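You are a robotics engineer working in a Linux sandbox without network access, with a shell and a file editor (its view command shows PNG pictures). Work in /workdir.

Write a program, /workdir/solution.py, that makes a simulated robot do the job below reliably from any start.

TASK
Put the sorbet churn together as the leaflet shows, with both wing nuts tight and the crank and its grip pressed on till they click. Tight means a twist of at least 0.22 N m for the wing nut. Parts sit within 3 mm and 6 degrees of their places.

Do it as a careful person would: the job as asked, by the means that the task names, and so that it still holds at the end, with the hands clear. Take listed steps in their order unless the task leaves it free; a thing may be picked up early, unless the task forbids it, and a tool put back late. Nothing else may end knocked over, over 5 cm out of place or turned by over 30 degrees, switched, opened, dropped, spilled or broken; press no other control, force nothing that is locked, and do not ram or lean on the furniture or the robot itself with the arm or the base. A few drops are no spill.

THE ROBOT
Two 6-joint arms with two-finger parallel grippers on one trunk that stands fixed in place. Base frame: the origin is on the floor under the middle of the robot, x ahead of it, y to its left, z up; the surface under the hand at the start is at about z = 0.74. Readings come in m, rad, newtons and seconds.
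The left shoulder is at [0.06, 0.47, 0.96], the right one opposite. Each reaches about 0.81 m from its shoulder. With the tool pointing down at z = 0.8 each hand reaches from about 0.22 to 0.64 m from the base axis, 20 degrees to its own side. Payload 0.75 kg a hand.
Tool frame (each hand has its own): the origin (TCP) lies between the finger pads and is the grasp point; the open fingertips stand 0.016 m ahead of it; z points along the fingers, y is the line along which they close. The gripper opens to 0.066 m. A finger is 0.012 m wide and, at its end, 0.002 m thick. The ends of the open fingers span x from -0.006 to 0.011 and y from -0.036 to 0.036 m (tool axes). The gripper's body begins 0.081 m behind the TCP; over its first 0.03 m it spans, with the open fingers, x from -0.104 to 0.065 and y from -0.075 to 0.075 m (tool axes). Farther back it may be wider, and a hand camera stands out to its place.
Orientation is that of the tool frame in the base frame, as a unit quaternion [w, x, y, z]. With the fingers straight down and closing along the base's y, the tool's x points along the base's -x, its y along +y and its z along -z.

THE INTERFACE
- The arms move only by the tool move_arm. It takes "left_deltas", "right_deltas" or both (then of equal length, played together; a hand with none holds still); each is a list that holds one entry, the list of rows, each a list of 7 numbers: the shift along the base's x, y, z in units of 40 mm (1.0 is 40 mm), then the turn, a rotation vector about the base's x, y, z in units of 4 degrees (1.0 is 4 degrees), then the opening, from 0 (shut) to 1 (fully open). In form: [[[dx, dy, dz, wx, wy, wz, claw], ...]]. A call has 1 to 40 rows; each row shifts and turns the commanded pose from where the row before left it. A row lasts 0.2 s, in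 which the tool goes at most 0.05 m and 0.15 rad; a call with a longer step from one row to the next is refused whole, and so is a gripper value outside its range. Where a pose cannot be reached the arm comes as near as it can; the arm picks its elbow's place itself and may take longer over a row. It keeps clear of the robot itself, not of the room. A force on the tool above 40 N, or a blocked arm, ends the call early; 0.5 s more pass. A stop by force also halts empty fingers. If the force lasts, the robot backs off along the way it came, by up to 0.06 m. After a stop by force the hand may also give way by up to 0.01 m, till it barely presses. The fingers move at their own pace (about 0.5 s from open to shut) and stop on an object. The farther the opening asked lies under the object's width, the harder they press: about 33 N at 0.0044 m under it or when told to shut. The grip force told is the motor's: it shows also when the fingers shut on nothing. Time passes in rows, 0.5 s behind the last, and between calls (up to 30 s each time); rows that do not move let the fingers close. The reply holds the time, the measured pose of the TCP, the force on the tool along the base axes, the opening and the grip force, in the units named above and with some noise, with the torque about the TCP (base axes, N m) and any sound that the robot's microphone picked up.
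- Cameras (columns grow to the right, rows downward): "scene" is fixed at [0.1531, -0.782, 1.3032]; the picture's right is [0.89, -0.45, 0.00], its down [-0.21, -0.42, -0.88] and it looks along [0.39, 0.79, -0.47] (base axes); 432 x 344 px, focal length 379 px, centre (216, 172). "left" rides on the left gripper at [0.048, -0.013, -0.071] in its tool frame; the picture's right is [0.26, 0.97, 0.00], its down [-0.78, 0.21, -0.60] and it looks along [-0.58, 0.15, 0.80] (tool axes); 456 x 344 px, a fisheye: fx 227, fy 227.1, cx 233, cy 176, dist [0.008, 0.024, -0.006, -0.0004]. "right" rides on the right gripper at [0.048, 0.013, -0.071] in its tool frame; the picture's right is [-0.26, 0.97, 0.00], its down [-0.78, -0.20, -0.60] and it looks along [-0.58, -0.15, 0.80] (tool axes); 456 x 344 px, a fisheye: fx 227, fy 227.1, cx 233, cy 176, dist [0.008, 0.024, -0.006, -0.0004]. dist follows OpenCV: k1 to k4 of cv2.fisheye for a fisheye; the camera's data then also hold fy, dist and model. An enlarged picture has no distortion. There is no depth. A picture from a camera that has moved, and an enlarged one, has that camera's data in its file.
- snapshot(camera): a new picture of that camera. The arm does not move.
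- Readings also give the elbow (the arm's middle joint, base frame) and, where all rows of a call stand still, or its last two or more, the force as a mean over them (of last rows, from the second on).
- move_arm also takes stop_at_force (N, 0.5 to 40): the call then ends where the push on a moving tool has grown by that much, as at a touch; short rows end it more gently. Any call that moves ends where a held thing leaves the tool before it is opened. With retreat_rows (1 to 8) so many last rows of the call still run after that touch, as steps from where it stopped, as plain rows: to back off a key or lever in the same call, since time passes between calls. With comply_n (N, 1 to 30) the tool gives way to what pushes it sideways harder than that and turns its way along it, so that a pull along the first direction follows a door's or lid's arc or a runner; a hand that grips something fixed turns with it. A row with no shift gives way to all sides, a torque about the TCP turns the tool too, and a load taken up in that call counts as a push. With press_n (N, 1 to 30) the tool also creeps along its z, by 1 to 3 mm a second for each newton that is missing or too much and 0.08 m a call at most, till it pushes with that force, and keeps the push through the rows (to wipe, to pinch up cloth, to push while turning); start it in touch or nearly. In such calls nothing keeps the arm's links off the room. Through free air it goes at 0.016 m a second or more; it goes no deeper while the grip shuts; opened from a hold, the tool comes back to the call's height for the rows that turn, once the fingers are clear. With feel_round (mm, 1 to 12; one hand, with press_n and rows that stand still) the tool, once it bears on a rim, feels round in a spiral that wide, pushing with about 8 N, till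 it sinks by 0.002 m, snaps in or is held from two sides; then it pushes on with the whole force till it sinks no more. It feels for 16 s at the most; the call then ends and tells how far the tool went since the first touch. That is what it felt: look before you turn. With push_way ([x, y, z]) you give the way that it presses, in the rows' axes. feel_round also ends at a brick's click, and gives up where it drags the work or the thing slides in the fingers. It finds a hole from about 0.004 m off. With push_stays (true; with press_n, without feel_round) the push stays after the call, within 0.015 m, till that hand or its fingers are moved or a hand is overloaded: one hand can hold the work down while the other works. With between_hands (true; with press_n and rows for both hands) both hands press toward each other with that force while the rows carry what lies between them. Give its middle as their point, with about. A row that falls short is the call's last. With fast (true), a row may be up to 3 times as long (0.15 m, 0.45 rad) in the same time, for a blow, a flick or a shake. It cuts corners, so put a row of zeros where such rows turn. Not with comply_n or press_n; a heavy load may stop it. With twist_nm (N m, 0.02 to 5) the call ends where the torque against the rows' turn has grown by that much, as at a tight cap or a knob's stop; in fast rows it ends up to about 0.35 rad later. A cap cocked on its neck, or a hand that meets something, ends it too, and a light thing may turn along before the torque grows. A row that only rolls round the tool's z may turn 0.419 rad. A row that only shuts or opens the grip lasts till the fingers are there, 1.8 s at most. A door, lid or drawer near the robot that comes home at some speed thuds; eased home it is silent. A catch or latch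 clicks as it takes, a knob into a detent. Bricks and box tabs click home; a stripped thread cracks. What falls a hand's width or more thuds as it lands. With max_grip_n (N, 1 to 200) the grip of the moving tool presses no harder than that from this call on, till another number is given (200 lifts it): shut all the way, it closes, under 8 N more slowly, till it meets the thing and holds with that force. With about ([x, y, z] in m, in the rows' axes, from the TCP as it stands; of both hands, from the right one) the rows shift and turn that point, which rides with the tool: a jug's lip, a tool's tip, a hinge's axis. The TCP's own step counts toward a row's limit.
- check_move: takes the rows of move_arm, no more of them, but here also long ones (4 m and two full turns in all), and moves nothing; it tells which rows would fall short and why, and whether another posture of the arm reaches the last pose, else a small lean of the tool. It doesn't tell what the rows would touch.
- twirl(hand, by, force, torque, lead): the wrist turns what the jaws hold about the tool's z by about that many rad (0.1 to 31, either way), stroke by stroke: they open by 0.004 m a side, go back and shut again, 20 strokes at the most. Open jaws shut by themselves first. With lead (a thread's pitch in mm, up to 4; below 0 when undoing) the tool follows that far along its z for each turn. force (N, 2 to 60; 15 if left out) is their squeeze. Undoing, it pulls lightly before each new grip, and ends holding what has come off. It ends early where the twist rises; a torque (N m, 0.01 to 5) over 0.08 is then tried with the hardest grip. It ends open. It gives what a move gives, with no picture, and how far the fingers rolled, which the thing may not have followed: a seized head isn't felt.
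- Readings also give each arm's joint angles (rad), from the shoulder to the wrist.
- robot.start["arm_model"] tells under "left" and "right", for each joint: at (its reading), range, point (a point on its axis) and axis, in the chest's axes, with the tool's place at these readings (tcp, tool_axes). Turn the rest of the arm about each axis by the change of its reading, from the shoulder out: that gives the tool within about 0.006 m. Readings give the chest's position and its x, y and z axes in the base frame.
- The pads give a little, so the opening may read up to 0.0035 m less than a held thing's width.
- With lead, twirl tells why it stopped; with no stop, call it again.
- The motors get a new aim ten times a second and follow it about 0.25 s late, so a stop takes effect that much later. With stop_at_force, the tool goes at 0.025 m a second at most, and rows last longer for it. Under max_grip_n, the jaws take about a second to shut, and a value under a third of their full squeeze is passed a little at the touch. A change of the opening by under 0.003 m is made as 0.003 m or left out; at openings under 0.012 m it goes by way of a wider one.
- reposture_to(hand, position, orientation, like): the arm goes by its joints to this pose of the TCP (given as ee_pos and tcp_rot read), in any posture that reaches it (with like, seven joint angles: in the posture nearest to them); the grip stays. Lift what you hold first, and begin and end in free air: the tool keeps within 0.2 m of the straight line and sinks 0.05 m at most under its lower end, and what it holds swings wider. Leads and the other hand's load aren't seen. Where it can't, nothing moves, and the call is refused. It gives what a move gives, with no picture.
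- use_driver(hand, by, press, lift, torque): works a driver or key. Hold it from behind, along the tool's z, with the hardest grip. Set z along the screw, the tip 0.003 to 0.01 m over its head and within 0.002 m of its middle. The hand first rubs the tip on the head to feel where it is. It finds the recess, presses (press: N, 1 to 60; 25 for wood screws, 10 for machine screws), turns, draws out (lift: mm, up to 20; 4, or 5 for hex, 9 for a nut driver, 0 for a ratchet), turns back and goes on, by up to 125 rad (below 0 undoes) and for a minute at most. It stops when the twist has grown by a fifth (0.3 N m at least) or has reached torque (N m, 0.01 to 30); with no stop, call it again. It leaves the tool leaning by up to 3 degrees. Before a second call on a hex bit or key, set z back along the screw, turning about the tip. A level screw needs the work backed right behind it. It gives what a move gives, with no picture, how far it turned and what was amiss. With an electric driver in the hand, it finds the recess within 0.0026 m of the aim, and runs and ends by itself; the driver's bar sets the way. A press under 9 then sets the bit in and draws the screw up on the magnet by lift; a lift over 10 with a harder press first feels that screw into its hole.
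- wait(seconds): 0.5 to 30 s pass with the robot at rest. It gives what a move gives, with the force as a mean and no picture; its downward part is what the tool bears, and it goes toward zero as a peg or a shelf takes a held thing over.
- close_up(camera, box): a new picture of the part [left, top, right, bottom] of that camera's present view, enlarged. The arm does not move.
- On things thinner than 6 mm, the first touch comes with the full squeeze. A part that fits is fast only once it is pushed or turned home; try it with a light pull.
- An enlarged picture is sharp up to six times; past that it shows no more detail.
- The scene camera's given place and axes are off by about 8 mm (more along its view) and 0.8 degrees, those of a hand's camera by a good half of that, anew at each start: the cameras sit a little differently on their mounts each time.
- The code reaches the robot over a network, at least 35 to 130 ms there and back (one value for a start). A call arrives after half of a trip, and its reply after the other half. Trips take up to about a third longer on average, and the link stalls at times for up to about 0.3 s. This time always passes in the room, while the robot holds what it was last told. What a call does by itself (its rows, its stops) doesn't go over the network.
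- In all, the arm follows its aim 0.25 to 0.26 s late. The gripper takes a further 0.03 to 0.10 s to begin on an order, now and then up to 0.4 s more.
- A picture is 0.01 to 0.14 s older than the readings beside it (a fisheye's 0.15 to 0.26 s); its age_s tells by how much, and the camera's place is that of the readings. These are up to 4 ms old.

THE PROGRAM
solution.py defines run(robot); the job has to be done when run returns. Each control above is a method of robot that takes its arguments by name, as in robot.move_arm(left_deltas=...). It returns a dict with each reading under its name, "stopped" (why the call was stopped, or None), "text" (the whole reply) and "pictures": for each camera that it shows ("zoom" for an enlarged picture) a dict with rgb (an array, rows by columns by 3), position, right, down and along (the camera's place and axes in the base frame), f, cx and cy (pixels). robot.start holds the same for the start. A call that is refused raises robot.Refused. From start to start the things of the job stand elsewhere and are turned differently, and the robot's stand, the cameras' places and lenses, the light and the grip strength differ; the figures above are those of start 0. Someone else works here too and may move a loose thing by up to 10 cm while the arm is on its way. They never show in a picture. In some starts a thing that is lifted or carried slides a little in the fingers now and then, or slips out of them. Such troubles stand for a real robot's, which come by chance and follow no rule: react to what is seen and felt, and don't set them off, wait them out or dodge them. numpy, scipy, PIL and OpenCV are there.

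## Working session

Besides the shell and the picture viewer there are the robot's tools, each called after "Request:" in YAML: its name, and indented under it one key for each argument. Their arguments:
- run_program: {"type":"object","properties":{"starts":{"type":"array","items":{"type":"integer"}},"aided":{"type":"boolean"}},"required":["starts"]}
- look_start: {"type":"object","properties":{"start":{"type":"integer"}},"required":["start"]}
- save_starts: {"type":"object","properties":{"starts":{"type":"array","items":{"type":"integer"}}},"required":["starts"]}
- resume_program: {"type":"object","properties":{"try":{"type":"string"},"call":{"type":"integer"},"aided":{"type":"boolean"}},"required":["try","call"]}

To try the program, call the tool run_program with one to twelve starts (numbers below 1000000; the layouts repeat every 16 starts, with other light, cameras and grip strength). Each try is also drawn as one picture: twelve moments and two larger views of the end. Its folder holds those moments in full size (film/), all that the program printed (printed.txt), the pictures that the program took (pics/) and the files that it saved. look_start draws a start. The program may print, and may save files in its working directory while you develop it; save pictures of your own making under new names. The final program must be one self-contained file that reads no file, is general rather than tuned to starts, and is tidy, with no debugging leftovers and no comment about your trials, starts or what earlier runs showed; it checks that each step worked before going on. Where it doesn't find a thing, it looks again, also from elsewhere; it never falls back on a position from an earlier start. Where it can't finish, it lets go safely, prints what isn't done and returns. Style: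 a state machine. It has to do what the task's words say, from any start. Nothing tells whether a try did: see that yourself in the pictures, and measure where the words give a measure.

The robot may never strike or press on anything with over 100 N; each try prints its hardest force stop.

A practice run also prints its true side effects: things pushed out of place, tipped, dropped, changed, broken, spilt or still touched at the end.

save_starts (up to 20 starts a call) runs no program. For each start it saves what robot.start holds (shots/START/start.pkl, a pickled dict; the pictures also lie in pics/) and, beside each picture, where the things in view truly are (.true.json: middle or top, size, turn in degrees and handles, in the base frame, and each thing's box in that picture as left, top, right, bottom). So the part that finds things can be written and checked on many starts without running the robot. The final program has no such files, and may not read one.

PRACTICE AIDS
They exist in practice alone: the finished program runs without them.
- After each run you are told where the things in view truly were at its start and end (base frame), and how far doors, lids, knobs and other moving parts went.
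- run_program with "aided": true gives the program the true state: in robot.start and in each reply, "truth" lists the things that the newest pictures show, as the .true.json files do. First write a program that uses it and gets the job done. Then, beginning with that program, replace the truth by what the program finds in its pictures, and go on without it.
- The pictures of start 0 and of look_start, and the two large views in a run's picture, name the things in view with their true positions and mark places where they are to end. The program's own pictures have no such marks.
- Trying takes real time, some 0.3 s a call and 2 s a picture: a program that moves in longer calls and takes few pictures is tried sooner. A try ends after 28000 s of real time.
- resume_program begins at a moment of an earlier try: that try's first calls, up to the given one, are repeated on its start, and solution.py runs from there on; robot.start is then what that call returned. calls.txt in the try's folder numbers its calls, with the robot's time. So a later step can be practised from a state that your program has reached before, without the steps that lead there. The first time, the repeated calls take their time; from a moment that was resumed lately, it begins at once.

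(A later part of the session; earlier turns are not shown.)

```bash
cd /workdir; sed -n '1,/== choose #5[0-9][0-9]/p' runs/049_start66/log.txt | grep -vE '^     miss|whole|tub q' | cut -c1-150 | awk '!/fit.*q0\.[012]/' | head -50; grep -E '^== |CHECK' runs/049_start66/log.txt | cut -c1-110 | tail -22
```

```text
== choose #476 cpu1
== pick pack right cost4.7 lean24/24 [ 582.4 -448.5]->[ 582.4 -448.5] #476 cpu1
#477 t659 move r  n20 d[ 269.3 -493.9 -218.3] p[ 634.2 -551.8  815. ] F[-4.7, 0.6, 4.7] T-0.18 q1.16 gap36.0 
  fit1 #479 pack q0.59 d[-0.   1.1 -1.9 -0.  -0.6  0.2] sd[0.3 0.3 0.6 0.3 0.3 0.2] at[ 582.4 -447.4  752.3] y85.9
#480 t661 move r  n2 d[ 15.  -16.5 -16.9] p[ 646.9 -567.4  795. ] F[-16.4, 1.7, 3.2] T-0.19 q1.13 gap36.0 
#481 t662 move r  n1 d[  2.7  -1.  -13.6] p[ 650.4 -567.8  781.5] F[-17.8, 1.1, 4.1] T-0.17 q1.15 gap36.0 
#482 t663 move r  n1 d[ -4.5  -0.4 -14.7] p[ 649.9 -568.1  769.6] F[-10.0, 0.7, 3.1] T0.06 q1.18 gap36.0 
#483 t664 move r  n1 d[ 1.9 -0.7 -3.6] p[ 650.  -570.7  764.5] F[-18.3, -0.3, 3.9] T0.12 q1.18 gap36.0 
#484 t664 move r  n1 d[ 0.3  5.7 -1.2] p[ 650.  -570.6  764.2] F[-14.2, -0.3, 4.1] T0.18 q1.17 gap36.0 
#485 t665 move r  n1 d[-1.8  2.2 -2.3] p[ 649.9 -570.6  764.2] F[-0.4, -2.2, 4.9] T0.1 q1.17 gap36.0 
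#486 t666 move r  n1 d[-0.7  2.1 -1.3] p[ 649.9 -570.7  764.2] F[3.9, -2.2, 4.8] T0.04 q1.18 gap36.0 
#487 t667 move r  n1 d[ 0.4  2.3 -0.7] p[ 649.7 -570.3  764. ] F[-9.9, -1.3, 5.2] T0.18 q1.18 gap36.0 
#488 t668 move r  n1 d[0.4 1.8 0.1] p[ 648.9 -562.9  761.4] F[-10.1, -1.0, 4.8] T0.08 q1.18 gap36.0 
#489 t668 move r  n1 d[ 3.7 -9.3  8.9] p[ 650.2 -563.2  762. ] F[-5.4, 0.3, 1.6] T-0.17 q1.18 gap36.0 
#490 t669 move r  n1 d[ 1.6 -5.4  7.4] p[ 650.  -569.2  762.1] F[14.4, -0.8, -4.8] T-0.15 q1.17 gap36.0 
#491 t670 move r  n1 d[0. 0. 0.] p[ 650.6 -569.   761.4] F[11.8, 0.6, -0.6] T0.01 q1.17 gap20.4 
#492 t674 move r  n14 d[ -0.8   1.  195.2] p[ 654.8 -569.4  943.7] F[2.4, -0.3, -9.3] T0.11 q0.97 gap20.2 
#493 t675 move r {'max_grip_n': 18} n5 d[0. 0. 0.] p[ 654.8 -568.8  946.4] F[-0.6, 0.3, -9.1] T0.09 q0.97 gap20.4 
#494 t677 move r {'max_grip_n': 12} n5 d[0. 0. 0.] p[ 654.7 -568.9  947.2] F[6.7, -0.1, -7.0] T0.03 q0.97 gap20.4 
#495 t678 move r {'max_grip_n': 8} n5 d[0. 0. 0.] p[ 654.9 -568.9  948. ] F[6.4, -0.5, -7.4] T0.05 q0.97 gap20.4 
#496 t680 move r {'max_grip_n': 6} n5 d[0. 0. 0.] p[ 654.9 -568.9  948.8] F[11.3, -0.1, -3.9] T-0.05 q0.97 gap20.4 
#497 t682 move r {'max_grip_n': 4} n5 d[0. 0. 0.] p[ 655.3 -569.   949.3] F[10.7, -0.8, -5.1] T-0.03 q0.97 gap20.4 
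#498 t683 move r {'max_grip_n': 200} n5 d[0. 0. 0.] p[ 655.4 -569.1  949.8] F[17.5, 0.0, -2.8] T-0.11 q0.97 gap20.2 
  fit4 #500 pack q0.34 d[-0.1 -1.3 -4.8 -1.4 -1.6  9.1] sd[0.2 0.2 0.2 0.1 0.1 0.2] at[ 651.6 -561.   790.7] y-50.8
  fit6 #500 pack q0.42 d[  7.3 -10.3  -4.1  -6.5  -5.1  10.2] sd[0.1 0.1 0.1 0.1 0.1 0.1] at[ 652.9 -559.3  793.2] y-49.6
== put_back #500 cpu3
#501 t690 move l  n20 d[-127.8  504.5   -1.4] p[ 201.2  676.7 1142.4] F[2.0, 2.9, -0.3] T-0.05 q0.04 gap66.0 
#502 t694 move r  n11 d[ 9.8 39.  -0.2] p[ 665.1 -529.5  946.8] F[26.4, -1.8, -1.8] T-0.01 q0.05 gap20.2 
  fit17 #504 pack q0.46 d[ 0.2 -0.   0.2  0.2  0.1  0.6] sd[0.1 0.1 0.1 0.1 0.1 0.1] at[ 661.1 -524.4  788.7] y0.7
#505 t696 move r  n2 d[ -0.2   3.7 -45.8] p[ 664.3 -528.9  924.2] F[3.1, -1.7, 2.4] T-0.03 q0.07 gap20.2 
#506 t697 move r  n2 d[  0.8  -0.3 -19.1] p[ 664.2 -529.5  905. ] F[1.8, -0.6, 2.6] T-0.05 q0.09 gap20.2 
#507 t698 move r  n1 d[ 1.1 -0.4 -9.9] p[ 665.5 -529.8  895.4] F[2.5, -0.1, 3.5] T-0.06 q0.10 gap20.2 
#508 t699 move r  n1 d[0. 0. 0.] p[ 666.5 -530.4  894.6] F[7.0, -1.2, 3.6] T-0.03 q0.10 gap36.2 
#509 t700 move r  n6 d[ 2.6  0.2 80.2] p[ 669.  -530.2  953.7] F[1.4, 0.2, -7.2] T0.0 q0.09 gap36.2 
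  fit18 #511 pack q0.44 d[ 0.1 -0.9 -3.   0.1 -0.  -0.4] sd[0.3 0.4 0.2 0.2 0.2 0.1] at[ 662.9 -526.9  737. ] y-0.4
#512 t706 move r  n17 d[-365.3  367.1  107.8] p[ 310.2 -160.7 1081.8] F[8.2, 9.4, 3.1] T-0.05 q0.06 gap36.2 
#513 t707 move r  n1 d[0. 0. 0.] p[ 309.4 -161.5 1081.5] F[9.6, 9.1, 5.3] T0.01 q0.06 gap66.0 
== choose #516 cpu7
== choose #476 cpu1
== pick pack right cost4.7 lean24/24 [ 582.4 -448.5]->[ 582.4 -448.5] #476 cpu1
== put_back #500 cpu3
== choose #516 cpu7
== pick pack right cost1.1 lean20/20 [ 662.9 -526.9]->[436.2 -76.2] #516 cpu7
== insert #527 cpu8
== let_go #561 cpu11
== check #564 cpu11
  CHECK pack miss[ 1.7 -1.5 -0.3  0.   0.  -1.6] mid[433.2 -78.1 831.8] tub[368.7 -84.7] y-37.8 truth[('pack',
== choose #571 cpu13
== adjust #571 cpu13
== let_go #588 cpu13
== check #591 cpu13
  CHECK pack miss[-0.2 -0.   0.1 -0.   0.   0.6] mid[431.4 -76.8 832.2] tub[368.7 -84.7] y-37.8 truth[('pack',
== choose #601 cpu15
== choose #601 cpu15
```

```bash
cd /workdir; ls; wc -l src/*.py; cat build.py; cat dev/cfg.py; cat resume.txt
```

```text
build.py
dev
mont.py
pics
resume.txt
runs
shots
solution.py
src
src_040
src_042
src_044
src_045
src_046
start0
v
   166 src/a_geometry.py
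   285 src/b_shapes.py
   317 src/c_vision.py
   221 src/d_arm.py
   226 src/e_plan.py
   275 src/f_bench.py
   278 src/g_hands.py
   510 src/h_churn.py
   193 src/i_job.py
  2471 total
import glob,sys
s=''.join(open(f).read() for f in sorted(glob.glob('/workdir/src/*.py')))
open('/workdir/dev/prog.py','w').write(s)
if len(sys.argv)>1:
    open('/workdir/solution.py','w').write(s+('' if sys.argv[1]=='final' else '\n\n'+open('/workdir/dev/'+sys.argv[1]+'.py').read().replace('#HOOK',open('/workdir/dev/hook.py').read())))
print(s.count('\n'),'lines')
def prep(job): job.state='choose'
def stop(job): return sum(job.mishaps.values())>3 or all(p.fitted for p in job.churn.named('pack'))
047_start66 476
```

```bash
cd /workdir; cat src/i_job.py
```

```text
# --------------------------------------------------------------------------------------------------------- job

ORDER = ('can', 'pack', 'dasher', 'lid', 'bridge', 'bush', 'nut', 'crank', 'grip')
FASTENING = {'nut': 'screw', 'crank': 'click', 'grip': 'click'}
PATIENCE = 8


class Job:
    """The state machine. Each state is a method that returns the name of the next one."""

    def __init__(self, robot):
        self.churn, self.state, self.move = Churn(robot), 'survey', None
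        self.trouble, self.mishaps, self.freed, self.turns = None, collections.Counter(), set(), 0

    @property
    def arm(self):
        return self.churn.arms[self.move.hand]

    @property
    def part(self):
        return self.move and self.move.part

    def step(self):
        try:
            self.state = getattr(self, self.state)()
        except (Trouble, ValueError) as trouble:
            print(f'{self.state}: {trouble}')
            self.trouble = trouble
            self.mishaps[self.part] += 1
            self.state = 'recover' if self.mishaps[self.part] < PATIENCE else 'finish'

    def survey(self):
        self.churn.survey(self.churn.calibrate())
        return 'choose'

    def choose(self):
        """Picks the next step of the leaflet."""
        churn = self.churn
        churn.search()
        if not any(churn.inside(part) for part in churn.standing()) and not churn.tub_is_handy():
            return 'draw_tub'
        churn.reserved, crank = np.zeros((0, 3)), churn.named('crank')[0]
        if crank.fast and abs(churn.askew(crank)) > 3 * DEG and self.turns < 7:
            self.move = Move(0, crank, 'right', None, None, crank.pose, True)
            return 'square'
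        for name in ORDER:
            parts = [part for part in churn.named(name) if not part.fitted]
            for part in parts:
                if part.fast or name not in FASTENING and churn.sits(part):
                    part.fitted = True
                    return 'choose'
                if name in FASTENING and churn.is_started(part) and (name == 'nut' or self.mishaps[part] % 3 < 2):
                    self.move = Move(0, part, 'right', None, None, part.pose, True)
                    return 'screw' if name == 'nut' else 'push_home'
            if parts:
                moves = [churn.plan(part) for part in parts]
                if all(move.cost == np.inf for move in moves):
                    moves += [churn.plan(other, early=True) for other in churn.crowding(parts)]
                return self.begin(moves)
        return 'finish'

    def begin(self, moves):
        self.move = min(moves, key=lambda move: move.cost)
        if self.move.cost == np.inf:
            raise Trouble(f'no hand can move the {self.part.name}')
        return 'adjust' if self.move.is_goal and self.churn.needs_shifting(self.part) else 'pick'

    def draw_tub(self):
        """Draws the tub nearer; first moves what stands in its way, and what it would hem in."""
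        churn = self.churn
        plan = churn.plan_draw()
        churn.reserve(*plan[1:])
        parts = churn.in_the_way()
        if parts:
            wide = [part for part in parts if part.name in ('can', 'lid')]
            moves = [churn.plan(part, early=True) for part in wide]
            if all(move.cost == np.inf for move in moves):
                moves += [churn.plan(part, early=True) for part in parts if part not in wide]
            return self.begin(moves)
        for part in [part for part in churn.hemmed_in() if part not in self.freed]:
            self.freed.add(part)
            way = churn.plan(part, early=True)
            if way.cost < np.inf:
                return self.begin([way])
        churn.draw(*plan)
        return 'choose'

    def pick(self):
        arm = self.churn.use(self.move.hand, self.part.middle)
        self.churn.pick(arm, self.part, self.move.grasp, self.move.width, self.churn.lift(self.part))
        return 'insert' if self.move.is_goal else 'put_back' if self.part.has_fallen else 'set_down'

    def set_down(self):
        self.churn.set_down(self.churn.use(self.move.hand, self.move.pose[:3, 3]), self.move.pose)
        return 'choose'

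    def insert(self):
        self.churn.insert(self.arm, self.churn.choose_seat(self.arm))
        return FASTENING.get(self.part.name, 'let_go')

    def adjust(self):
        self.churn.adjust(self.churn.use(self.move.hand, self.part.middle), self.part, self.move.grasp, self.move.width)
        return 'let_go'

    def screw(self):
        churn, nut = self.churn, self.part
        if self.arm.load:
            churn.start_nut(self.arm)
        churn.screw(self.arm, nut)
        nut.fast = True
        nut.put(churn.seated(nut))
        self.arm.rise(HOVER)
        self.arm.grip(OPEN)
        churn.find_tub(self.arm)
        return 'choose'

    def click(self):
        self.part.fast = self.churn.click(self.arm)
        if not self.part.fast and not self.churn.has_caught(self.arm):
            raise Trouble(f'the {self.part.name} has missed its seat')
        return 'let_go'

    def push_home(self):
        self.part.fast = self.churn.push_home(self.part)
        if not self.part.fast:
            raise Trouble(f'the {self.part.name} does not click')
        return 'check'

    def square(self):
        self.turns += 1
        self.churn.square_crank(self.part)
        return 'check'

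    def let_go(self):
        self.churn.release(self.arm)
        self.arm.grip(OPEN)
        return 'check'

    def check(self):
        self.churn.check(self.part)
        if not self.churn.sits(self.part) and not self.churn.needs_shifting(self.part):
            raise Trouble(f'the {self.part.name} is beside its place')
        return 'choose'

    def recover(self):
        """Frees the hands, and finds out where things are."""
        churn, part = self.churn, self.part
        for arm in churn.arms.values():
            if arm.load and (arm.load.part is churn.tub or arm.load.part.fast):
                self.trouble = Lost(arm.unload())
                arm.relax()
            elif arm.load and not arm.load.fills(arm.gap):
                self.trouble = Lost(arm.unload())
            churn.back_out(arm)
        if not churn.surveyed:
            return 'survey'
        if isinstance(self.trouble, Lost):
            churn.find_again(self.trouble.part)
        elif part in churn.standing() and part.name in FASTENING and churn.inside(part):
            churn.find_again(part)
        if not (part and self.arm.load):
            return 'choose'
        churn.feel(self.arm)
        again = self.move.is_goal and self.mishaps[part] % 3 and not isinstance(self.trouble, Misgrasp)
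        return 'insert' if again else 'put_back'

    def put_back(self):
        self.churn.put_back(self.churn.use(self.move.hand))
        self.churn.find_tub(self.arm)
        return 'choose'

    def finish(self):
        """Sets down what a hand still holds, takes the hands clear and tells what is not done."""
        churn = self.churn
        for arm in sorted(churn.arms.values(), key=lambda arm: not arm.load):
            if arm.load and (arm.load.part is churn.tub or arm.load.part.fast or not arm.load.fills(arm.gap)):
                arm.unload()
            for action in (churn.back_out, churn.put_back, churn.lower, churn.park):
                try:
                    if arm.load or action in (churn.back_out, churn.park):
                        action(arm)
                except (Trouble, ValueError) as trouble:
                    print(f'finish: {trouble}')
        undone = [part.name for name in ORDER for part in churn.named(name) if not part.fitted]
        print('Not fitted: ' + ', '.join(undone) if undone else 'The churn is put together.')


def run(robot):
    job = Job(robot)
    while job.state:
        job.step()
```

```bash
cd /workdir; cat src/h_churn.py
```

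```text
# ---------------------------------------------------------------------------------------------------- assembly

Seat = collections.namedtuple('Seat', 'on z entry stations steady guide', defaults=((), None))
# For each part: what it sits on and how high (mm); the height over that seat at which it enters something, those by
# which it goes on down and those at which the hand steadies it; and the loose part over which it slides.
SEATS = {'can': Seat('tub', 18, 130, (118, 98, 55, 25, 14, 8, 3), (3,)),
         'pack': Seat('tub', 18, 130, (115, 96, 55, 20, 9, 3.5), (3.5,)),
         'dasher': Seat('can', 4, 130, (122, 116, 110, 103, 90, 55, 25, 14, 5), (116, 14)),
         'lid': Seat('can', 120, 82, (75, 66, 56, 35, 14, 10, 4), guide='dasher'),
         'bridge': Seat('tub', 172, 48, (40, 32, 27, 20, 10, 3)),
         'bush': Seat('bridge', 2, 48, (41, 32, 23, 13, 4), guide='dasher'),
         'nut': Seat('bridge', 12, 14, (16, 11)),
         'crank': Seat('dasher', 182.5, 16, (18, 10), guide='dasher'),
         'grip': Seat('crank', 9, 27, (29, 21, 14), guide='crank')}
# These have room to stand beside their places; so far off may their feet be (mm, degrees) when they are deep in the tub.
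ROOMY = {'can': (1.5, 1.5, 1, .3, .3, 2), 'pack': (1, 1, 1, .45, .45, 2)}
CLEAR, RELATIVE = 16 * MM, (3, 3, 3, .4, .4, .8)
WING_ROOM, LOOSE, LOST_MOTION, TIGHT = 52 * MM, 25.5 * MM, 41 * DEG, .4
TOPS = {'crank': (16.5, 13), 'grip': (55, 2)}  # where fingertips press on a part, and how far apart (mm)
LIGHT_PUSH = {'press_n': 3, 'push_way': [0, 0, -1]}


class Misgrasp(Trouble):
    """A part cannot be brought to its place as it is held."""


class Churn(Handler):
    """Fits the parts into the tub. The idle hand's camera watches from the side."""

    def __init__(self, robot):
        super().__init__(robot)
        self.posts = {}

    def base(self, name, tub):
        """The pose of the part of that name in the churn: as measured, or as it is to be in a tub at that pose."""
        if name == 'tub':
            return tub
        part, seat = self.named(name)[0], SEATS[name]
        return part.pose if part.fitted else raised(self.base(seat.on, tub), seat.z * MM)

    def seats(self, part, tub):
        """The free places for a part in the churn."""
        name = part.name
        below = self.base(SEATS[name].on, tub)
        axis = (below if name == 'crank' else upright(below)) @ shift(z=SEATS[name].z * MM)
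        spins = turn('z', np.arange(0, 2 * np.pi / len(part.kind.alike) - .01, 15 * DEG))
        if name == 'pack':
            places = axis @ turn('z', np.arange(45, 360, 90) * DEG) @ shift(CAP)
        elif name == 'nut':
            places = np.concatenate([axis @ shift(*stud) @ spins for stud in STUDS])
        elif name == 'crank':
            places = axis @ turn('z', both(np.pi / 2))
        elif name == 'bridge':
            places = axis[None]
        else:
            places = axis @ shift(PIN * (name == 'grip')) @ spins
        taken = [other.pose for other in self.standing(part) if other.name == name and self.inside(other)]
        return np.array([place for place in places if all(norm((place - other)[:2, 3]) > .04 for other in taken)])

    def like_seats(self, part):
        return (self.seats(part, self.tub.pose)[:, None] @ part.kind.alike).reshape(-1, 4, 4)

    def nearest_seat(self, part, pose):
        seats = self.like_seats(part)
        return seats[norm(offset(seats, pose[None]) * (1, 1, 1, .05, .05, .05)).argmin()]

    def seated(self, part):
        """The pose of a part if it stands in its nearest seat, turned as it is."""
        return frame(flat(part.pose)[:3, :3], self.nearest_seat(part, part.pose)[:3, 3])

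    def likely(self, part):
        """Two rounds of poses that a part in the churn may have: as noted or seated; then higher or turned."""
        seat, leaning = self.seated(part), part.name == 'dasher' and not self.named('lid')[0].fitted
        leans = turn('x', np.array((0, -2.5, 2.5, -4.5, 4.5) if leaning else (0,)) * DEG)
        heights = np.array([0, *(height for height in SEATS[part.name].stations if height < 45 and not part.fitted)]) * MM
        period = 360 / len(part.kind.alike) if part.name in ('dasher', 'nut', 'crank') else 1
        spins = turn('z', np.arange(0, period, 12) * DEG)
        if part.name == 'bridge':
            spins = np.concatenate([shift(*stud) @ turn('z', np.arange(-9, 10, 3) * DEG) @ shift(*-stud) for stud in STUDS])
        return [part.pose, *seat @ leans], (raised(seat, heights)[:, None] @ spins).reshape(-1, 4, 4)

    def lift(self, part):
        """How far a part is lifted straight up when it is taken."""
        if self.inside(part):
            return SEATS[part.name].entry * MM + CLEAR
        return NECK + .02 if part.kind.swings or part.has_fallen else HOVER

    def plan(self, part, early=False):
        """The next move of a part; an early one only takes it out of the tub's way."""
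        room = stop_room = goal_room = self.room(part)
        tub = self.tub.pose
        if early:
            tub = self.tub_goal()
            stop_room, goal_room = Room(self.arms, room.heights, self.ghosts()), Room(self.arms, self.ground, self.ghosts(0))
        return cheapest_move(part, self.lift(part), self.seats(part, tub), SEATS[part.name].entry * MM + CLEAR,
                             lambda: self.stops(part), (room, stop_room, goal_room), early)

    def watch(self, arm):
        """Takes the idle arm to where its camera sees the churn from the side."""
        tub, q = self.posts.get(arm.hand, (None, None))
        if tub is None or norm((tub - self.tub.pose)[:3, 3]) > .02:
            target, side = move(self.tub.pose, (0, 0, .18)), np.array([-.2, -SIDE[arm.hand], .7])
            tall = Room(self.arms, self.room().heights, [move(self.tub.pose, lattice(both(130), both(130), (290, 300), 4))])
            q, stray = tall.vantages(arm, target, .42, side, .15, self.rng)
            q = q[(stray + .3 * norm(q[:, 3:] - (0, 1, 0))).argmin()]
            self.posts[arm.hand] = self.tub.pose, q
        if abs(arm.q - q).max() > .06:
            self.travel(arm, q)

    def hover(self, arm, tool):
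        """Brings one hand to a pose over the churn, and the other to where it watches."""
        other = self.other(arm)
        if SIDE[arm.hand] * (arm.tool - tool)[1, 3] > .08:
            self.park(other)
        else:
            self.watch(other)
        self.travel(arm, inverse(arm.hand, tool))
        self.watch(other)

    def views(self, points, part, pose):
        """Both cameras' pictures of the points, each tied to the churn by what it shows of it beside a part at pose."""
        built, whole = self.built(part)
        near = move(self.tub.pose, whole.points)
        away = norm(near - points.mean(0))
        near, pictures = near[away < away.min() + .06], []
        for arm in self.arms.values():
            picture, other, best = arm.look(np.r_[points, near]), self.other(arm), None
            picture.fingers += fingers(other.tool, other.gap) + [(BODY, other.tool)]
            for coarse in (3 * MM, 6 * MM):
                fit = Fit(whole, self.tub.pose, doubt(self.tub.pose, RELATIVE, frame(p=near.mean(0))), [picture],
                          self.others(part, *built) + [(part.shape, pose)], coarse)
                if abs(offset(self.tub.pose, fit.pose)[5]) < 1.5 * DEG and fit.quality > (best.quality if best else .25):
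                    best = fit
                if fit.quality > .4:
                    break
            if best:
                picture.anchor(self.tub.pose, best)
                pictures.append(picture)
        if not pictures:
            raise Lost(self.tub)
        return pictures

    def gauge_load(self, arm, deep=False):
        """Measures the held part against the churn, and anew what it is to slide over; tells whether it was seen."""
        load, tool = arm.load, arm.tool
        part, guess = load.part, tool @ load.pose
        pictures = self.views(move(guess, part.shape.points), part, guess)
        if deep:
            pose = self.measure(part, [[guess]], ROOMY[part.name], pictures)
        else:
            pose = self.measure(part, load.guesses(tool, SWINGS[:7]), (2, 2, 2, 2, 3, 3), pictures, tool)
        if pose is None:
            return False
        load.pose = inv(tool) @ pose
        for guide in self.named(SEATS[part.name].guide):
            self.gauge_guide(guide, pictures, part.name == 'crank' and part.tries > 1)
        return True

    def gauge_guide(self, guide, pictures, in_doubt=False):
        """Measures what a part is to slide over.

        The dasher's shaft may be hidden; it stands in the middle of the bush. Its turn hardly shows, and is sought
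        anew only if that is in doubt.
        """
        bush, shaft = self.named('bush')[0], guide.name == 'dasher'
        tilt = .15 if shaft and bush.fitted else 1
        if shaft and bush.fitted:
            guide.put(frame(flat(guide.pose)[:3, :3], (*bush.pose[:2, 3], guide.pose[2, 3])))
        rounds = self.likely(guide)
        if shaft:
            rounds = [np.concatenate(rounds[:1 + in_doubt])]
        pose = self.measure(guide, rounds, (.5, .5, .5, tilt, tilt, 2), pictures, least=.22 if shaft else None)
        if pose is not None:
            guide.put(pose)
        elif not shaft:
            raise Lost(guide)

    def height(self, arm, goal):
        """How far the held part is over a pose."""
        return (arm.tool @ arm.load.pose - goal)[2, 3]

    def way_in(self, part, goal):
        """The poses by which a part goes down to its seat. The first is just over where it enters.

        The lid and the bush first follow the dasher's shaft, which may lean, and then draw it to the middle.
        """
        seat = SEATS[part.name]
        poses = raised(goal, np.array([seat.entry + 5, *seat.stations]) * MM)
        if part.name in ('lid', 'bush'):
            shaft = self.named('dasher')[0].pose
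            poses[:4, :2, 3] = move(shaft, np.outer(poses[:4, 2, 3] - shaft[2, 3], UP))[:, :2]
        return poses

    def line_up(self, arm, goal):
        """Brings the held part, by sight, to just over where it enters. Returns its seat as last measured."""
        load = arm.load
        self.hover(arm, raised(self.way_in(load.part, goal)[0] @ inv(load.pose), CLEAR))
        if load.part.name == 'nut':
            for angle in np.array(both(2.9)) * (1 if arm.wrist() > 0 else -1):
                arm.spin(angle)
        for height in (5 * MM, 0, 0):
            before = load.pose
            if not self.gauge_load(arm):
                raise Trouble(f'the {load.part.name} does not sit in the fingers as it should')
            goal = self.nearest_seat(load.part, goal)
            pose = self.way_in(load.part, goal)[0]
            arm.settle(raised(pose @ inv(load.pose), height), load.pose[:3, 3], (1 if height else .5) * MM)
            if not height and norm(offset(before, load.pose) * (1, 1, 1, .05, .05, .05)) < 1.2 * MM:
                break
        return goal

    def sink(self, arm, pose, slack=3 * MM):
        """Lets the held part down to a pose; where it bears on a rim, it feels round for the hole."""
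        arm.line(pose @ inv(arm.load.pose))
        for _ in range(2):
            height = self.height(arm, pose)
            if height > slack and arm.force[2] < 12:
                arm.line(raised(pose @ inv(arm.load.pose), max(height - 5 * MM, 0)))
        if self.height(arm, pose) > slack:
            arm.press(10, feel_round=4)
            arm.ease()
        if self.height(arm, pose) > slack:
            raise Trouble(f'the {arm.load.part.name} does not go in')

    def best_seat(self, arm, holds):
        """The seat that the hand reaches best, and with which of the poses that the part may have in it; or None."""
        part = arm.load.part
        goals = self.like_seats(part)
        tools = (goals[:, None] @ inv(holds)).reshape(-1, 4, 4)
        room, rise = self.room(), SEATS[part.name].entry * MM + CLEAR
        costs = np.minimum(room.cost(arm.hand, tools, arm.load.width + OPENING, rise),
                           3 + room.cost(arm.hand, raised(tools, 6 * MM), arm.load.width + OPENING / 2, rise - 6 * MM, 0))
        k = costs.argmin()
        return (goals[k // len(holds)], holds[k % len(holds)]) if costs[k] < np.inf else None

    def choose_seat(self, arm):
        """The seat for the held part. A hanging part is left to swing anew till the hand can lean as it has to.

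        It stops short of hanging upright by about as much as it did before: so the hand leans farther by that.
        """
        load = arm.load
        for extra in (6, 9, 0, 12, None):
            choice = self.best_seat(arm, load.pose[None])
            if choice:
                return choice[0]
            choice = load.part.kind.swings and extra is not None and self.best_seat(arm, load.swung(range(-90, 91, 5)))
            if not choice:
                raise Misgrasp(f'the {load.part.name} cannot be brought to its place as it is held')
            tool = raised(choice[0] @ inv(choice[1]), SEATS[load.part.name].entry * MM + CLEAR)
            lean = np.clip(slant((arm.tool @ load.pose)[:3, 2]) + extra * DEG, 12 * DEG, 36 * DEG) * np.sign(tool[2, 0])
            self.hover(arm, tool @ shift(z=.012) @ turn('y', lean) @ shift(z=-.012))
            self.dangle(arm)
            self.feel(arm)

    def catch_studs(self, arm, goal):
        """Lets the bridge a little way onto both studs. Where it tips on top of one, it is lifted and lined up anew."""
        load = arm.load
        self.gauge_load(arm)
        for _ in range(4):
            arm.settle(raised(goal, 29 * MM) @ inv(load.pose), load.pose[:3, 3], .4 * MM)
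            self.sink(arm, raised(goal, 21 * MM))
            if self.gauge_load(arm) and move(arm.tool @ load.pose, STUDS)[:, 2].max() < goal[2, 3] + 24.5 * MM:
                return
        raise Trouble('the bridge does not go onto both studs')

    def insert(self, arm, goal):
        """Lines the held part up and lets it down into its seat, or to where its fastening begins."""
        load, seat, goal, arm.heard = arm.load, SEATS[arm.load.part.name], self.line_up(arm, goal), ''
        load.part.tries += 1
        for station, pose in zip(seat.stations, self.way_in(load.part, goal)[1:]):
            if self.height(arm, pose) > 0:
                self.sink(arm, pose)
            if station in seat.steady:
                if load.part.name in ROOMY:
                    self.gauge_load(arm, deep=True)
                arm.settle(pose @ inv(load.pose), load.pose[:3, 3], .7 * MM)
            if (load.part.name, station) == ('bridge', 32):
                self.catch_studs(arm, goal)
        if load.part.name in ('dasher', 'lid', 'bridge', 'bush'):
            arm.line(goal @ inv(load.pose))

    def adjust(self, arm, part, grasp, width):
        """Lifts a part just off the tub's floor, and shifts it by as much as it stands beside its place."""
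        miss = self.miss(part) * (1, 1, 0, 0, 0, 1)
        part.shifts += 1
        self.take(arm, part, grasp, width)
        tool = nudged(part.pose, -miss) @ inv(arm.load.pose)
        arm.rise(13 * MM)
        arm.line(raised(tool, 8 * MM))
        arm.settle(raised(tool, 3.5 * MM), arm.load.pose[:3, 3], .45 * MM)

    # ---- fastening

    @staticmethod
    def start_nut(arm):
        """Presses the held nut on its thread, turns it in and lets go."""
        arm.press(3)
        arm.roll(min(Q_HIGH[5] - arm.wrist(), np.pi), .3, twist_nm=.15, **LIGHT_PUSH)
        arm.unload()
        arm.ease()
        arm.grip(WING_ROOM)

    @staticmethod
    def nut_grasp(arm, nut, way):
        """The tool's pose on a nut from which the wrist can roll farthest that way."""
        tools = raised(upright(nut.pose), 3 * MM) @ nut.kind.alike @ nut.kind.grasps[0]
        rolls = way * arm.wrist(tools)
        return tools[np.where(rolls > Q_LOW[5], rolls, np.inf).argmin()]

    def sight_nut(self, arm, nut):
        self.sight(arm, nut, (2, 2, 2, .5, .5, 10), range(15, 180, 15))

    def stroke(self, arm, nut, angle, step, twist, pushing=False):
        """Turns a nut on its stud, and tells whether the twist came to that much.

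        Unless they are to push it on its thread, the fingers stay loose and drive its wings: so they do not drag the tub.
        """
        tool = self.nut_grasp(arm, nut, np.sign(angle))
        back = arm.wrist(tool) - arm.wrist()
        arm.settle(tool @ turn('z', -back), close=2 * MM)
        arm.spin(back)
        arm.settle(tool, close=1.2 * MM)
        arm.grip(0 if pushing else LOOSE)
        before = arm.wrist()
        angle = np.clip(before + angle, Q_LOW[5], Q_HIGH[5]) - before
        stopped = arm.roll(angle, step, twist_nm=twist, **LIGHT_PUSH if pushing else {})['stopped']
        turned = arm.wrist() - before
        nut.put(nut.pose @ turn('z', (0 if pushing else np.clip(turned, *both(LOST_MOTION))) - turned))
        if pushing or stopped:
            arm.ease()
        arm.grip(WING_ROOM)
        if pushing or stopped:
            arm.rise(10 * MM)
        self.sight_nut(arm, nut)
        return 'torque' in (stopped or '')

    def screw(self, arm, nut):
        """Runs a nut down, stroke by stroke, and tightens it. One that binds on the way is turned back."""
        if norm(arm.tool[:3, 3] - nut.middle) > .025:
            arm.claw, tool = WING_ROOM / OPEN, self.nut_grasp(arm, nut, 1)
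            self.hover(arm, raised(tool, HOVER))
            arm.reach(raised(tool, .025))
        self.sight_nut(arm, nut)
        top = nut.pose[2, 3]
        for count in range(24):
            idle = count > 2 and top - nut.pose[2, 3] < .8 * MM < self.miss(nut)[2] - 3 * MM
            if self.stroke(arm, nut, 6, .3, .12, idle):
                if self.miss(nut)[2] > 4 * MM:
                    for _ in range(2):
                        self.stroke(arm, nut, -6, .3, .5)
                elif self.stroke(arm, nut, 1.95, .05, TIGHT):
                    return
        raise Trouble('the nut does not get tight')

    @staticmethod
    def click(arm):
        """Presses down, harder and harder, and tells whether that was heard to click. It stops if the fingers slide."""
        top = None
        for force in (7, 13, 18, 22, 26, 29):
            arm.press(force)
            top = top or arm.tool[2, 3]
            if arm.clicked or top - arm.tool[2, 3] > 9 * MM:
                break
        arm.ease()
        return arm.clicked

    def push_home(self, part):
        """Presses on the top of a part that is on its seat, with the fingertips; tells whether it clicks."""
        height, gap = TOPS[part.name]
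        tools = np.array([part.pose @ turn('z', a) @ pinch for a in np.arange(4) * np.pi / 2
                          for pinch, _ in pinches((0, 0, height), 0, (0,), (0, 8), 17)])
        costs = np.array([self.room(part).cost(hand, tools, gap * MM, HOVER) for hand in HANDS])
        if costs.min() == np.inf:
            raise Trouble(f'no hand reaches the top of the {part.name}')
        arm, grasp = self.use(HANDS[costs.min(1).argmin()]), inv(part.pose) @ tools[costs.min(0).argmin()]
        self.travel(arm, inverse(arm.hand, raised(part.pose @ grasp, .04)))
        self.sight(arm, part)
        arm.grip(gap * MM)
        arm.reach(raised(part.pose @ grasp, .015))
        arm.settle(raised(part.pose @ grasp, 3 * MM), close=.8 * MM)
        arm.heard = ''
        clicked = self.click(arm)
        arm.rise(HOVER)
        arm.grip(OPEN)
        return clicked

    def askew(self, crank):
        """The turn that sets the crank across the bridge, with its pin toward the right arm."""
        near = heading(SHOULDER['right'] - crank.pose[:3, 3])
        return wrap(near + wrap(heading(self.tub.pose[:, 1]) - near, np.pi) - heading(crank.pose[:, 0]))

    def square_crank(self, crank):
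        """Takes the crank by its hub and turns it across the bridge, as far as a hand can."""
        angle, width = self.askew(crank), crank.kind.widths[0]
        turns = turn('z', np.linspace(0, angle, int(abs(angle) / (4 * DEG)) + 2))
        grip, room, ways = self.named('grip')[0], self.room(crank, *self.named('dasher')), []
        for hand, grasp in itertools.product(HANDS, crank.kind.grasps[crank.kind.fitting]):
            tools = upright(crank.pose) @ turns @ grasp
            costs, q = room.cost(hand, tools, width + OPENING, HOVER), inverse(hand, tools)
            done = int(np.cumprod((costs < np.inf) & (abs(np.diff(q, axis=0, prepend=q[:1])).max(1) < .3)).sum())
            if done > 1:
                ways.append((.1 * (len(turns) - done) + costs[:done].max(), hand, grasp, turns[:done]))
        if not ways:
            raise Trouble('no hand can turn the crank')
        _, hand, grasp, turns = min(ways, key=lambda way: way[0])
        arm, on_crank = self.use(hand), inv(crank.pose) @ grip.pose
        self.take(arm, crank, grasp, width)
        axis = frame(p=move(arm.tool, arm.load.pose[:3, 3]))
        arm.follow(inverse(hand, axis @ turns @ inv(axis) @ arm.tool), .08)
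        self.release(arm)
        if grip.fast:
            grip.put(crank.pose @ on_crank)
        arm.grip(OPEN)
        self.find_tub(arm)
        self.watch(self.other(arm))

    # ---- checking and recovering

    def miss(self, part):
        """The step from the nearest seat to a part."""
        return offset(self.nearest_seat(part, part.pose), part.pose)

    def look_down(self, point, direction=None):
        """Takes the right hand's camera over a point of the churn, and the left one's to its side."""
        self.watch(self.arms['left'])
        self.aim(self.arms['right'], point, .25, direction)

    def check(self, part):
        """Measures a part that has been let go in the churn. Of a pack only the top shows; it is taken to stand upright."""
        if part.name == 'pack':
            part.put(upright(part.pose))
            self.look_down(move(part.pose, (0, 0, .12)))
        pictures = self.views(move(part.pose, part.shape.points), part, part.pose)
        tilt = {'pack': .05, 'dasher': 3}.get(part.name, 1.5)
        pose = self.measure(part, self.likely(part), (2, 2, 2, tilt, tilt, 3), pictures)
        if pose is None:
            raise Lost(part)
        part.put(pose)
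        if part.name == 'grip':
            crank = self.named('crank')[0]
            if part.fast:
                crank.put(crank.pose @ turn('z', heading(move(inv(crank.pose), pose[:3, 3]))))
            else:
                self.gauge_guide(crank, pictures)

    def sits(self, part):
        """Whether a part is in its place. The dasher leans till the lid holds it."""
        miss, allowed = self.miss(part), min(1.6 + .25 * part.shifts, 2.6) if part.name in ROOMY else 4
        return (norm(miss[:2]) < allowed * MM and abs(miss[2]) < 3 * MM
                and norm(miss[3:5]) < (6.5 if part.name == 'dasher' else 4) * DEG
                and (part.name != 'pack' or abs(miss[5]) < 4.5 * DEG))

    def needs_shifting(self, part):
        """Whether a part stands on the tub's floor, so near to its place that a small shift brings it there."""
        miss = self.miss(part)
        return (part.name in ROOMY and part.shifts < 6 and norm(miss[:2]) < 8 * MM and abs(miss[2]) < 3 * MM
                and norm(miss[3:5]) < 2 * DEG)

    def is_started(self, part):
        """Whether a part that has to be fastened is on its stud, shaft or pin."""
        miss = self.miss(part)
        return norm(miss[:2]) < 4 * MM and miss[2] < (SEATS[part.name].entry - 4) * MM and norm(miss[3:5]) < 12 * DEG

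    def has_caught(self, arm):
        """Whether the held part, which may have slid in the fingers, is seen to be on its shaft or pin."""
        part = arm.load.part
        part.put(arm.tool @ arm.load.pose)
        try:
            self.check(part)
        except Lost:
            return False
        arm.load.pose = inv(arm.tool) @ part.pose
        return self.is_started(part)

    def back_out(self, arm):
        """Lifts a hand, and what it holds, clear of what is round it."""
        if arm.load:
            arm.load.part.put(arm.tool @ arm.load.pose)
            lowest = arm.load.part.skin[:, 2].min()
            top = self.room().grown[2][Room.cell(arm.load.part.skin)].max()
            if lowest < top:
                arm.rise(top - lowest + 5 * MM)
            return
        if arm.claw == 0:
            arm.grip(arm.spread)
        if self.room().over(move(arm.tool, hand_points(arm.gap)), 2).min() < .02:
            arm.rise(HOVER)

    def find_in_churn(self, part):
        """Looks for a part in its nearest seat and over it; tells whether it is there."""
        last = part.pose
        part.put(self.seated(part))
        self.look_down(part.middle, np.array([-.3, -.4, 1]))
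        try:
            self.check(part)
        except Lost:
            part.put(last)
        return part.pose is not last

    def find_again(self, part):
        """Looks for a part that is not where it was: in its seat if it may be there, else round about."""
        if part is self.tub or norm((part.pose - self.seated(part))[:2, 3]) < .04:
            self.find_tub(self.use('left' if self.arms['right'].load else 'right'))
            if part is self.tub or self.find_in_churn(part) or part.fast or part.fitted:
                return
        near = part.middle * (1, 1, 0) + UP * TABLE
        part.put(None)
        self.search(near)
```

```bash
cd /workdir; cat dev/e2.py; echo ------; cat dev/e3.py; echo -----; cat dev/hook.py; echo ----; cat dev/simall.sh; (sh dev/simall.sh > /tmp/simall.txt 2>&1 &)
```

```text
exec(open('/workdir/dev/hook.py').read())
def run(robot):
    robot,job=begin(robot)
    job=job or Job(robot)
    cfg=dict(globals());exec(open('/workdir/dev/cfg.py').read(),cfg)
    b=job.churn
    try:
        cfg.get('prep',lambda job:0)(job)
        while job.state:
            m=job.move
            checkpoint(job,job.state+(f' {m.part.name} {m.hand} cost{m.cost:.1f} lean{slant(-(m.part.pose@m.grasp)[:3,2])/DEG:.0f}/{slant(-(m.pose@m.grasp)[:3,2])/DEG:.0f} {m.part.pose[:2,3]/MM}->{m.pose[:2,3]/MM}' if job.state=='pick' else ''))
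            if cfg['stop'](job): break
            job.step()
    except Exception as e:
        import traceback;L(traceback.format_exc());print('CRASH',job.state,repr(e),[(f.name,f.lineno) for f in traceback.extract_tb(e.__traceback__)][-3:])
    if 'after' in cfg:
        try: cfg['after'](job,robot)
        except Exception as e:
            import traceback;L(traceback.format_exc());print('CRASH after',repr(e))
    if b.bare is not None: showmap(b)
------
#HOOK
def run(robot):
    robot,job=begin(robot)
    job=job or Job(robot)
    cfg=dict(globals());cfg['stop']=lambda job: sum(job.mishaps.values())>20
    b=job.churn
    try:
        cfg.get('prep',lambda job:0)(job)
        while job.state:
            m=job.move
            checkpoint(job,job.state+(f' {m.part.name} {m.hand} cost{m.cost:.1f} lean{slant(-(m.part.pose@m.grasp)[:3,2])/DEG:.0f}/{slant(-(m.pose@m.grasp)[:3,2])/DEG:.0f} {m.part.pose[:2,3]/MM}->{m.pose[:2,3]/MM}' if job.state=='pick' else ''))
            if cfg['stop'](job): break
            job.step()
    except Exception as e:
        import traceback;L(traceback.format_exc());print('CRASH',job.state,repr(e),[(f.name,f.lineno) for f in traceback.extract_tb(e.__traceback__)][-3:])
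    if 'after' in cfg:
        try: cfg['after'](job,robot)
        except Exception as e:
            import traceback;L(traceback.format_exc());print('CRASH after',repr(e))
    if b.bare is not None: showmap(b)
-----
# ---- development harness
import pickle as _pk, os as _os, sys as _sys, time as _time
np.set_printoptions(precision=1, suppress=True, linewidth=200)
class Tap:
    def __init__(s, rb):
        s.rb=rb; s.n=0; s.start=rb.start; s.Refused=rb.Refused; s.truth=rb.start.get('truth'); s.log=open('log.txt','a',buffering=1); s.r=rb.start
    def __getattr__(s, name):
        def call(**kw):
            s.n+=1
            r=getattr(s.rb,name)(**kw)
            if r.get('truth'): s.truth=r['truth']
            if 'clock' in r and 'left_ee_pos' in r:
                s.r=r
                extra=[l for l in r['text'].split('\n') if l and not l.startswith(('left_','right_','chest','clock','left joint','right joint'))]
                h=kw.get('hand') or ('left' if 'left_deltas' in kw else 'right')
                o={k:v for k,v in kw.items() if 'deltas' not in k}
                if name!='wait' or extra:
                    rows=np.array(kw.get(h+'_deltas',[[[0]*7]])[0])
                    L(f"#{s.n} t{r['clock']:.0f} {name[:4]} {h[0]} {o or ''} n{len(rows)} d{rows[:,:3].sum(0)*40} p{np.array(r[h+'_ee_pos'])*1e3} F{r[h+'_wrist_force']} T{r[h+'_wrist_torque'][2]} q{r[h+'_joint angles'][-1]:.2f} gap{r[h+'_finger_gap']*1e3:.1f} {[e[:260] for e in extra] or ''}")
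            return r
        return call
def L(*a): print(*a,file=_tap.log)
def fmt(v): return np.r_[v[:3]/MM,v[3:]/DEG]
_fit0=Fit.__init__;_nfit=[0]
def _fit(s,shape,guess,cov,pictures,others=(),*a,**k):
    _fit0(s,shape,guess,cov,pictures,others,*a,**k)
    name=[n for n,v in SHAPES.items() if v is shape];name=name[0] if name else 'whole';_nfit[0]+=1
    L(f"  fit{_nfit[0]} #{_tap.n} {name} q{s.quality:.2f} d{fmt(offset(guess,s.pose))} sd{fmt(np.sqrt(np.diag(s.covariance)))} at{s.pose[:3,3]/MM} y{heading(s.pose[:,0])/DEG:.1f}")
    ims=[]
    for p in pictures[:2]:
        im=p.rgb.copy()
        for u in p.outline(shape,s.pose,others)[1]: cv2.circle(im,(int(u[0]*16),int(u[1]*16)),10,(255,0,255),-1,cv2.LINE_AA,4)
        ims.append(cv2.copyMakeBorder(im,0,max(0,456-im.shape[0]),0,0,0)[:456])
    if ims: cv2.imwrite(f'fits/{_nfit[0]:03d}_{name}.jpg',np.hstack(ims)[...,::-1])
    if DUMP and name not in('tub','whole'):
        _pk.dump((name,guess,cov,s.pose,[(p.rgb,p.f,p.lens,p.centre,p.pose,[m for _,m in p.fingers],p.slack) for p in pictures],[([n for n,v in SHAPES.items() if v is a][0],b) for a,b in others],a,k),open(f'fits/{_nfit[0]:03d}.pkl','wb'))
Fit.__init__=_fit;DUMP=1
class _P(_pk.Pickler):
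    def persistent_id(s,o):
        if o is _tap: return 'robot'
        if isinstance(o,Kind): return 'K'+o.name
        if isinstance(o,Shape): return 'S'+([n for n,v in SHAPES.items() if v is o]+['finger'])[0]
        if isinstance(o,type) and o.__module__==__name__: return 'C'+o.__name__
class _U(_pk.Unpickler):
    def persistent_load(s,k): return _tap if k=='robot' else KINDS[k[1:]] if k[0]=='K' else SHAPES.get(k[1:],FINGER) if k[0]=='S' else globals()[k[1:]]
def checkpoint(job,tag):
    _P(open(f'ck/{_tap.n}.pkl','wb'),2).dump(job);L(f'== {tag} #{_tap.n} cpu{_time.process_time():.0f}')
def begin(robot):
    global _tap
    for d in('fits','ck'): _os.makedirs(d,exist_ok=True)
    _tap=Tap(robot)
    if robot.start['clock']>0:
        t,n=open('/workdir/resume.txt').read().split();_tap.n=int(n)
        return _tap,_U(open(f'/workdir/runs/{t}/ck/{n}.pkl','rb')).load()
    return _tap,None
TN={'churn tub':'tub','churn can':'can','cold pack':'pack','dasher':'dasher','can lid':'lid','churn bridge':'bridge','brass bush':'bush','wing nut':'nut','crank':'crank','crank grip':'grip'}
def truths(name=None): return [(TN[t['name']],t['centre'],t['yaw'],t['tilt']) for t in _tap.truth or [] if t['name'] in TN and name in(None,TN[t['name']])]
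def showmap(b,name='map.png'):
    r=b.room();im=np.dstack([np.clip((r.heights-TABLE)*900,0,255)]*3).astype(np.uint8);im[b.bare&(r.heights<TABLE+.001)]=(0,90,0)
    cv2.imwrite(name,im[60:290,60:420][::-1,::-1])

_line0=Arm.line
def _line(s,pose,*a,**k):
    q0=s.q;l0=s.lead.copy();r=_line0(s,pose,*a,**k)
    L(f"     miss{fmt(s.miss(pose))} want{(inverse(s.hand,pose)-q0)[:3]/DEG} got{(s.q-q0)[:3]/DEG} lead{l0[:3]/DEG}>{s.lead[:3]/DEG}");return r
Arm.line=_line
_l0=Lost.__init__
Lost.__init__=lambda s,p,*a: Trouble.__init__(s,p) if isinstance(p,str) else _l0(s,p,*a)

_chk=Churn.check;CLOSE=1
def _check(s,part):
    if part.name=='pack' and CLOSE:
        keep=part.pose
        try:
            part.put(upright(keep));p=s.measure(part,s.likely(part),(2,2,2,.05,.05,3),s.views(move(keep,part.shape.points),part,keep))
            if p is not None: part.put(p);L(f"  CLOSE miss{fmt(s.miss(part))}")
        except Trouble: pass
        part.put(keep)
    _chk(s,part);t=sorted(truths(part.name),key=lambda t:norm(t[1]-part.middle))[:1]
    L(f"  CHECK {part.name} miss{fmt(s.miss(part))} mid{part.middle/MM} tub{s.tub.pose[:2,3]/MM} y{heading(s.tub.pose[:,0])/DEG:.1f} truth{t}{truths('tub')}")
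Churn.check=_check
_st=Job.step
def _step(s):
    t,st=s.trouble,s.state;_st(s)
    if s.trouble is not t:
        L('  TROUBLE',st,s.trouble)
        if not isinstance(s.trouble,Trouble):
            import traceback;L(''.join(traceback.format_exception(s.trouble)))
Job.step=_step
Part.tries=0
----
cd /workdir; o=${1:-0}
(python3 dev/sim.py $(seq $o $((o+7))) > v/s1.txt 2>&1 &  python3 dev/sim.py $(seq $((o+8)) $((o+15))) > v/s2.txt 2>&1; wait); cat v/s1.txt v/s2.txt | cut -c1-330
```

```bash
cd /workdir; grep -n "^==" runs/046_start67/log.txt | sed -n '/crank/,$p' | head -20; grep -n "^==" runs/046_start68/log.txt | tail -14; sed -i 's/CLOSE=1/CLOSE=0/' dev/hook.py
cat > dev/cfg.py <<'E'
def prep(job): pass
def stop(job): return sum(job.mishaps.values())>6
E
echo "046_start67 1078" > resume.txt; python3 build.py e2
```

```text
1855:== pick crank right cost6.5 lean45/45 [ 559.9 -378.7]->[ 306.  -323.6] #1046 cpu200
1870:== set_down #1057 cpu200
1883:== choose #1067 cpu200
1884:== pick crank right cost0.1 lean5/5 [ 305.5 -323.6]->[375.1 -91.3] #1067 cpu201
1899:== insert #1078 cpu201
1949:== click #1098 cpu211
1959:== let_go #1107 cpu211
1964:== check #1110 cpu211
2061:== recover #1113 cpu228
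2406:== recover #1306 cpu312
2407:== choose #1306 cpu312
2557:== recover #1434 cpu358
2558:== choose #1434 cpu358
2697:== recover #1559 cpu400
2698:== choose #1559 cpu400
2826:== recover #1677 cpu434
2827:== choose #1677 cpu434
2971:== recover #1803 cpu474
2974:== choose #1804 cpu474
3125:== recover #1933 cpu511
2195:== check #1261 cpu226
2204:== recover #1264 cpu228
2229:== choose #1275 cpu237
2230:== pick grip right cost0.0 lean1/0 [ 343.5 -152.3]->[ 336.3 -146.3] #1275 cpu238
2245:== insert #1286 cpu238
2271:== click #1299 cpu242
2276:== let_go #1303 cpu243
2281:== check #1306 cpu243
2288:== choose #1309 cpu245
2289:== square #1309 cpu245
2322:== check #1327 cpu253
2328:== choose #1330 cpu254
2329:== choose #1330 cpu254
2330:== finish #1330 cpu254
2471 lines
```

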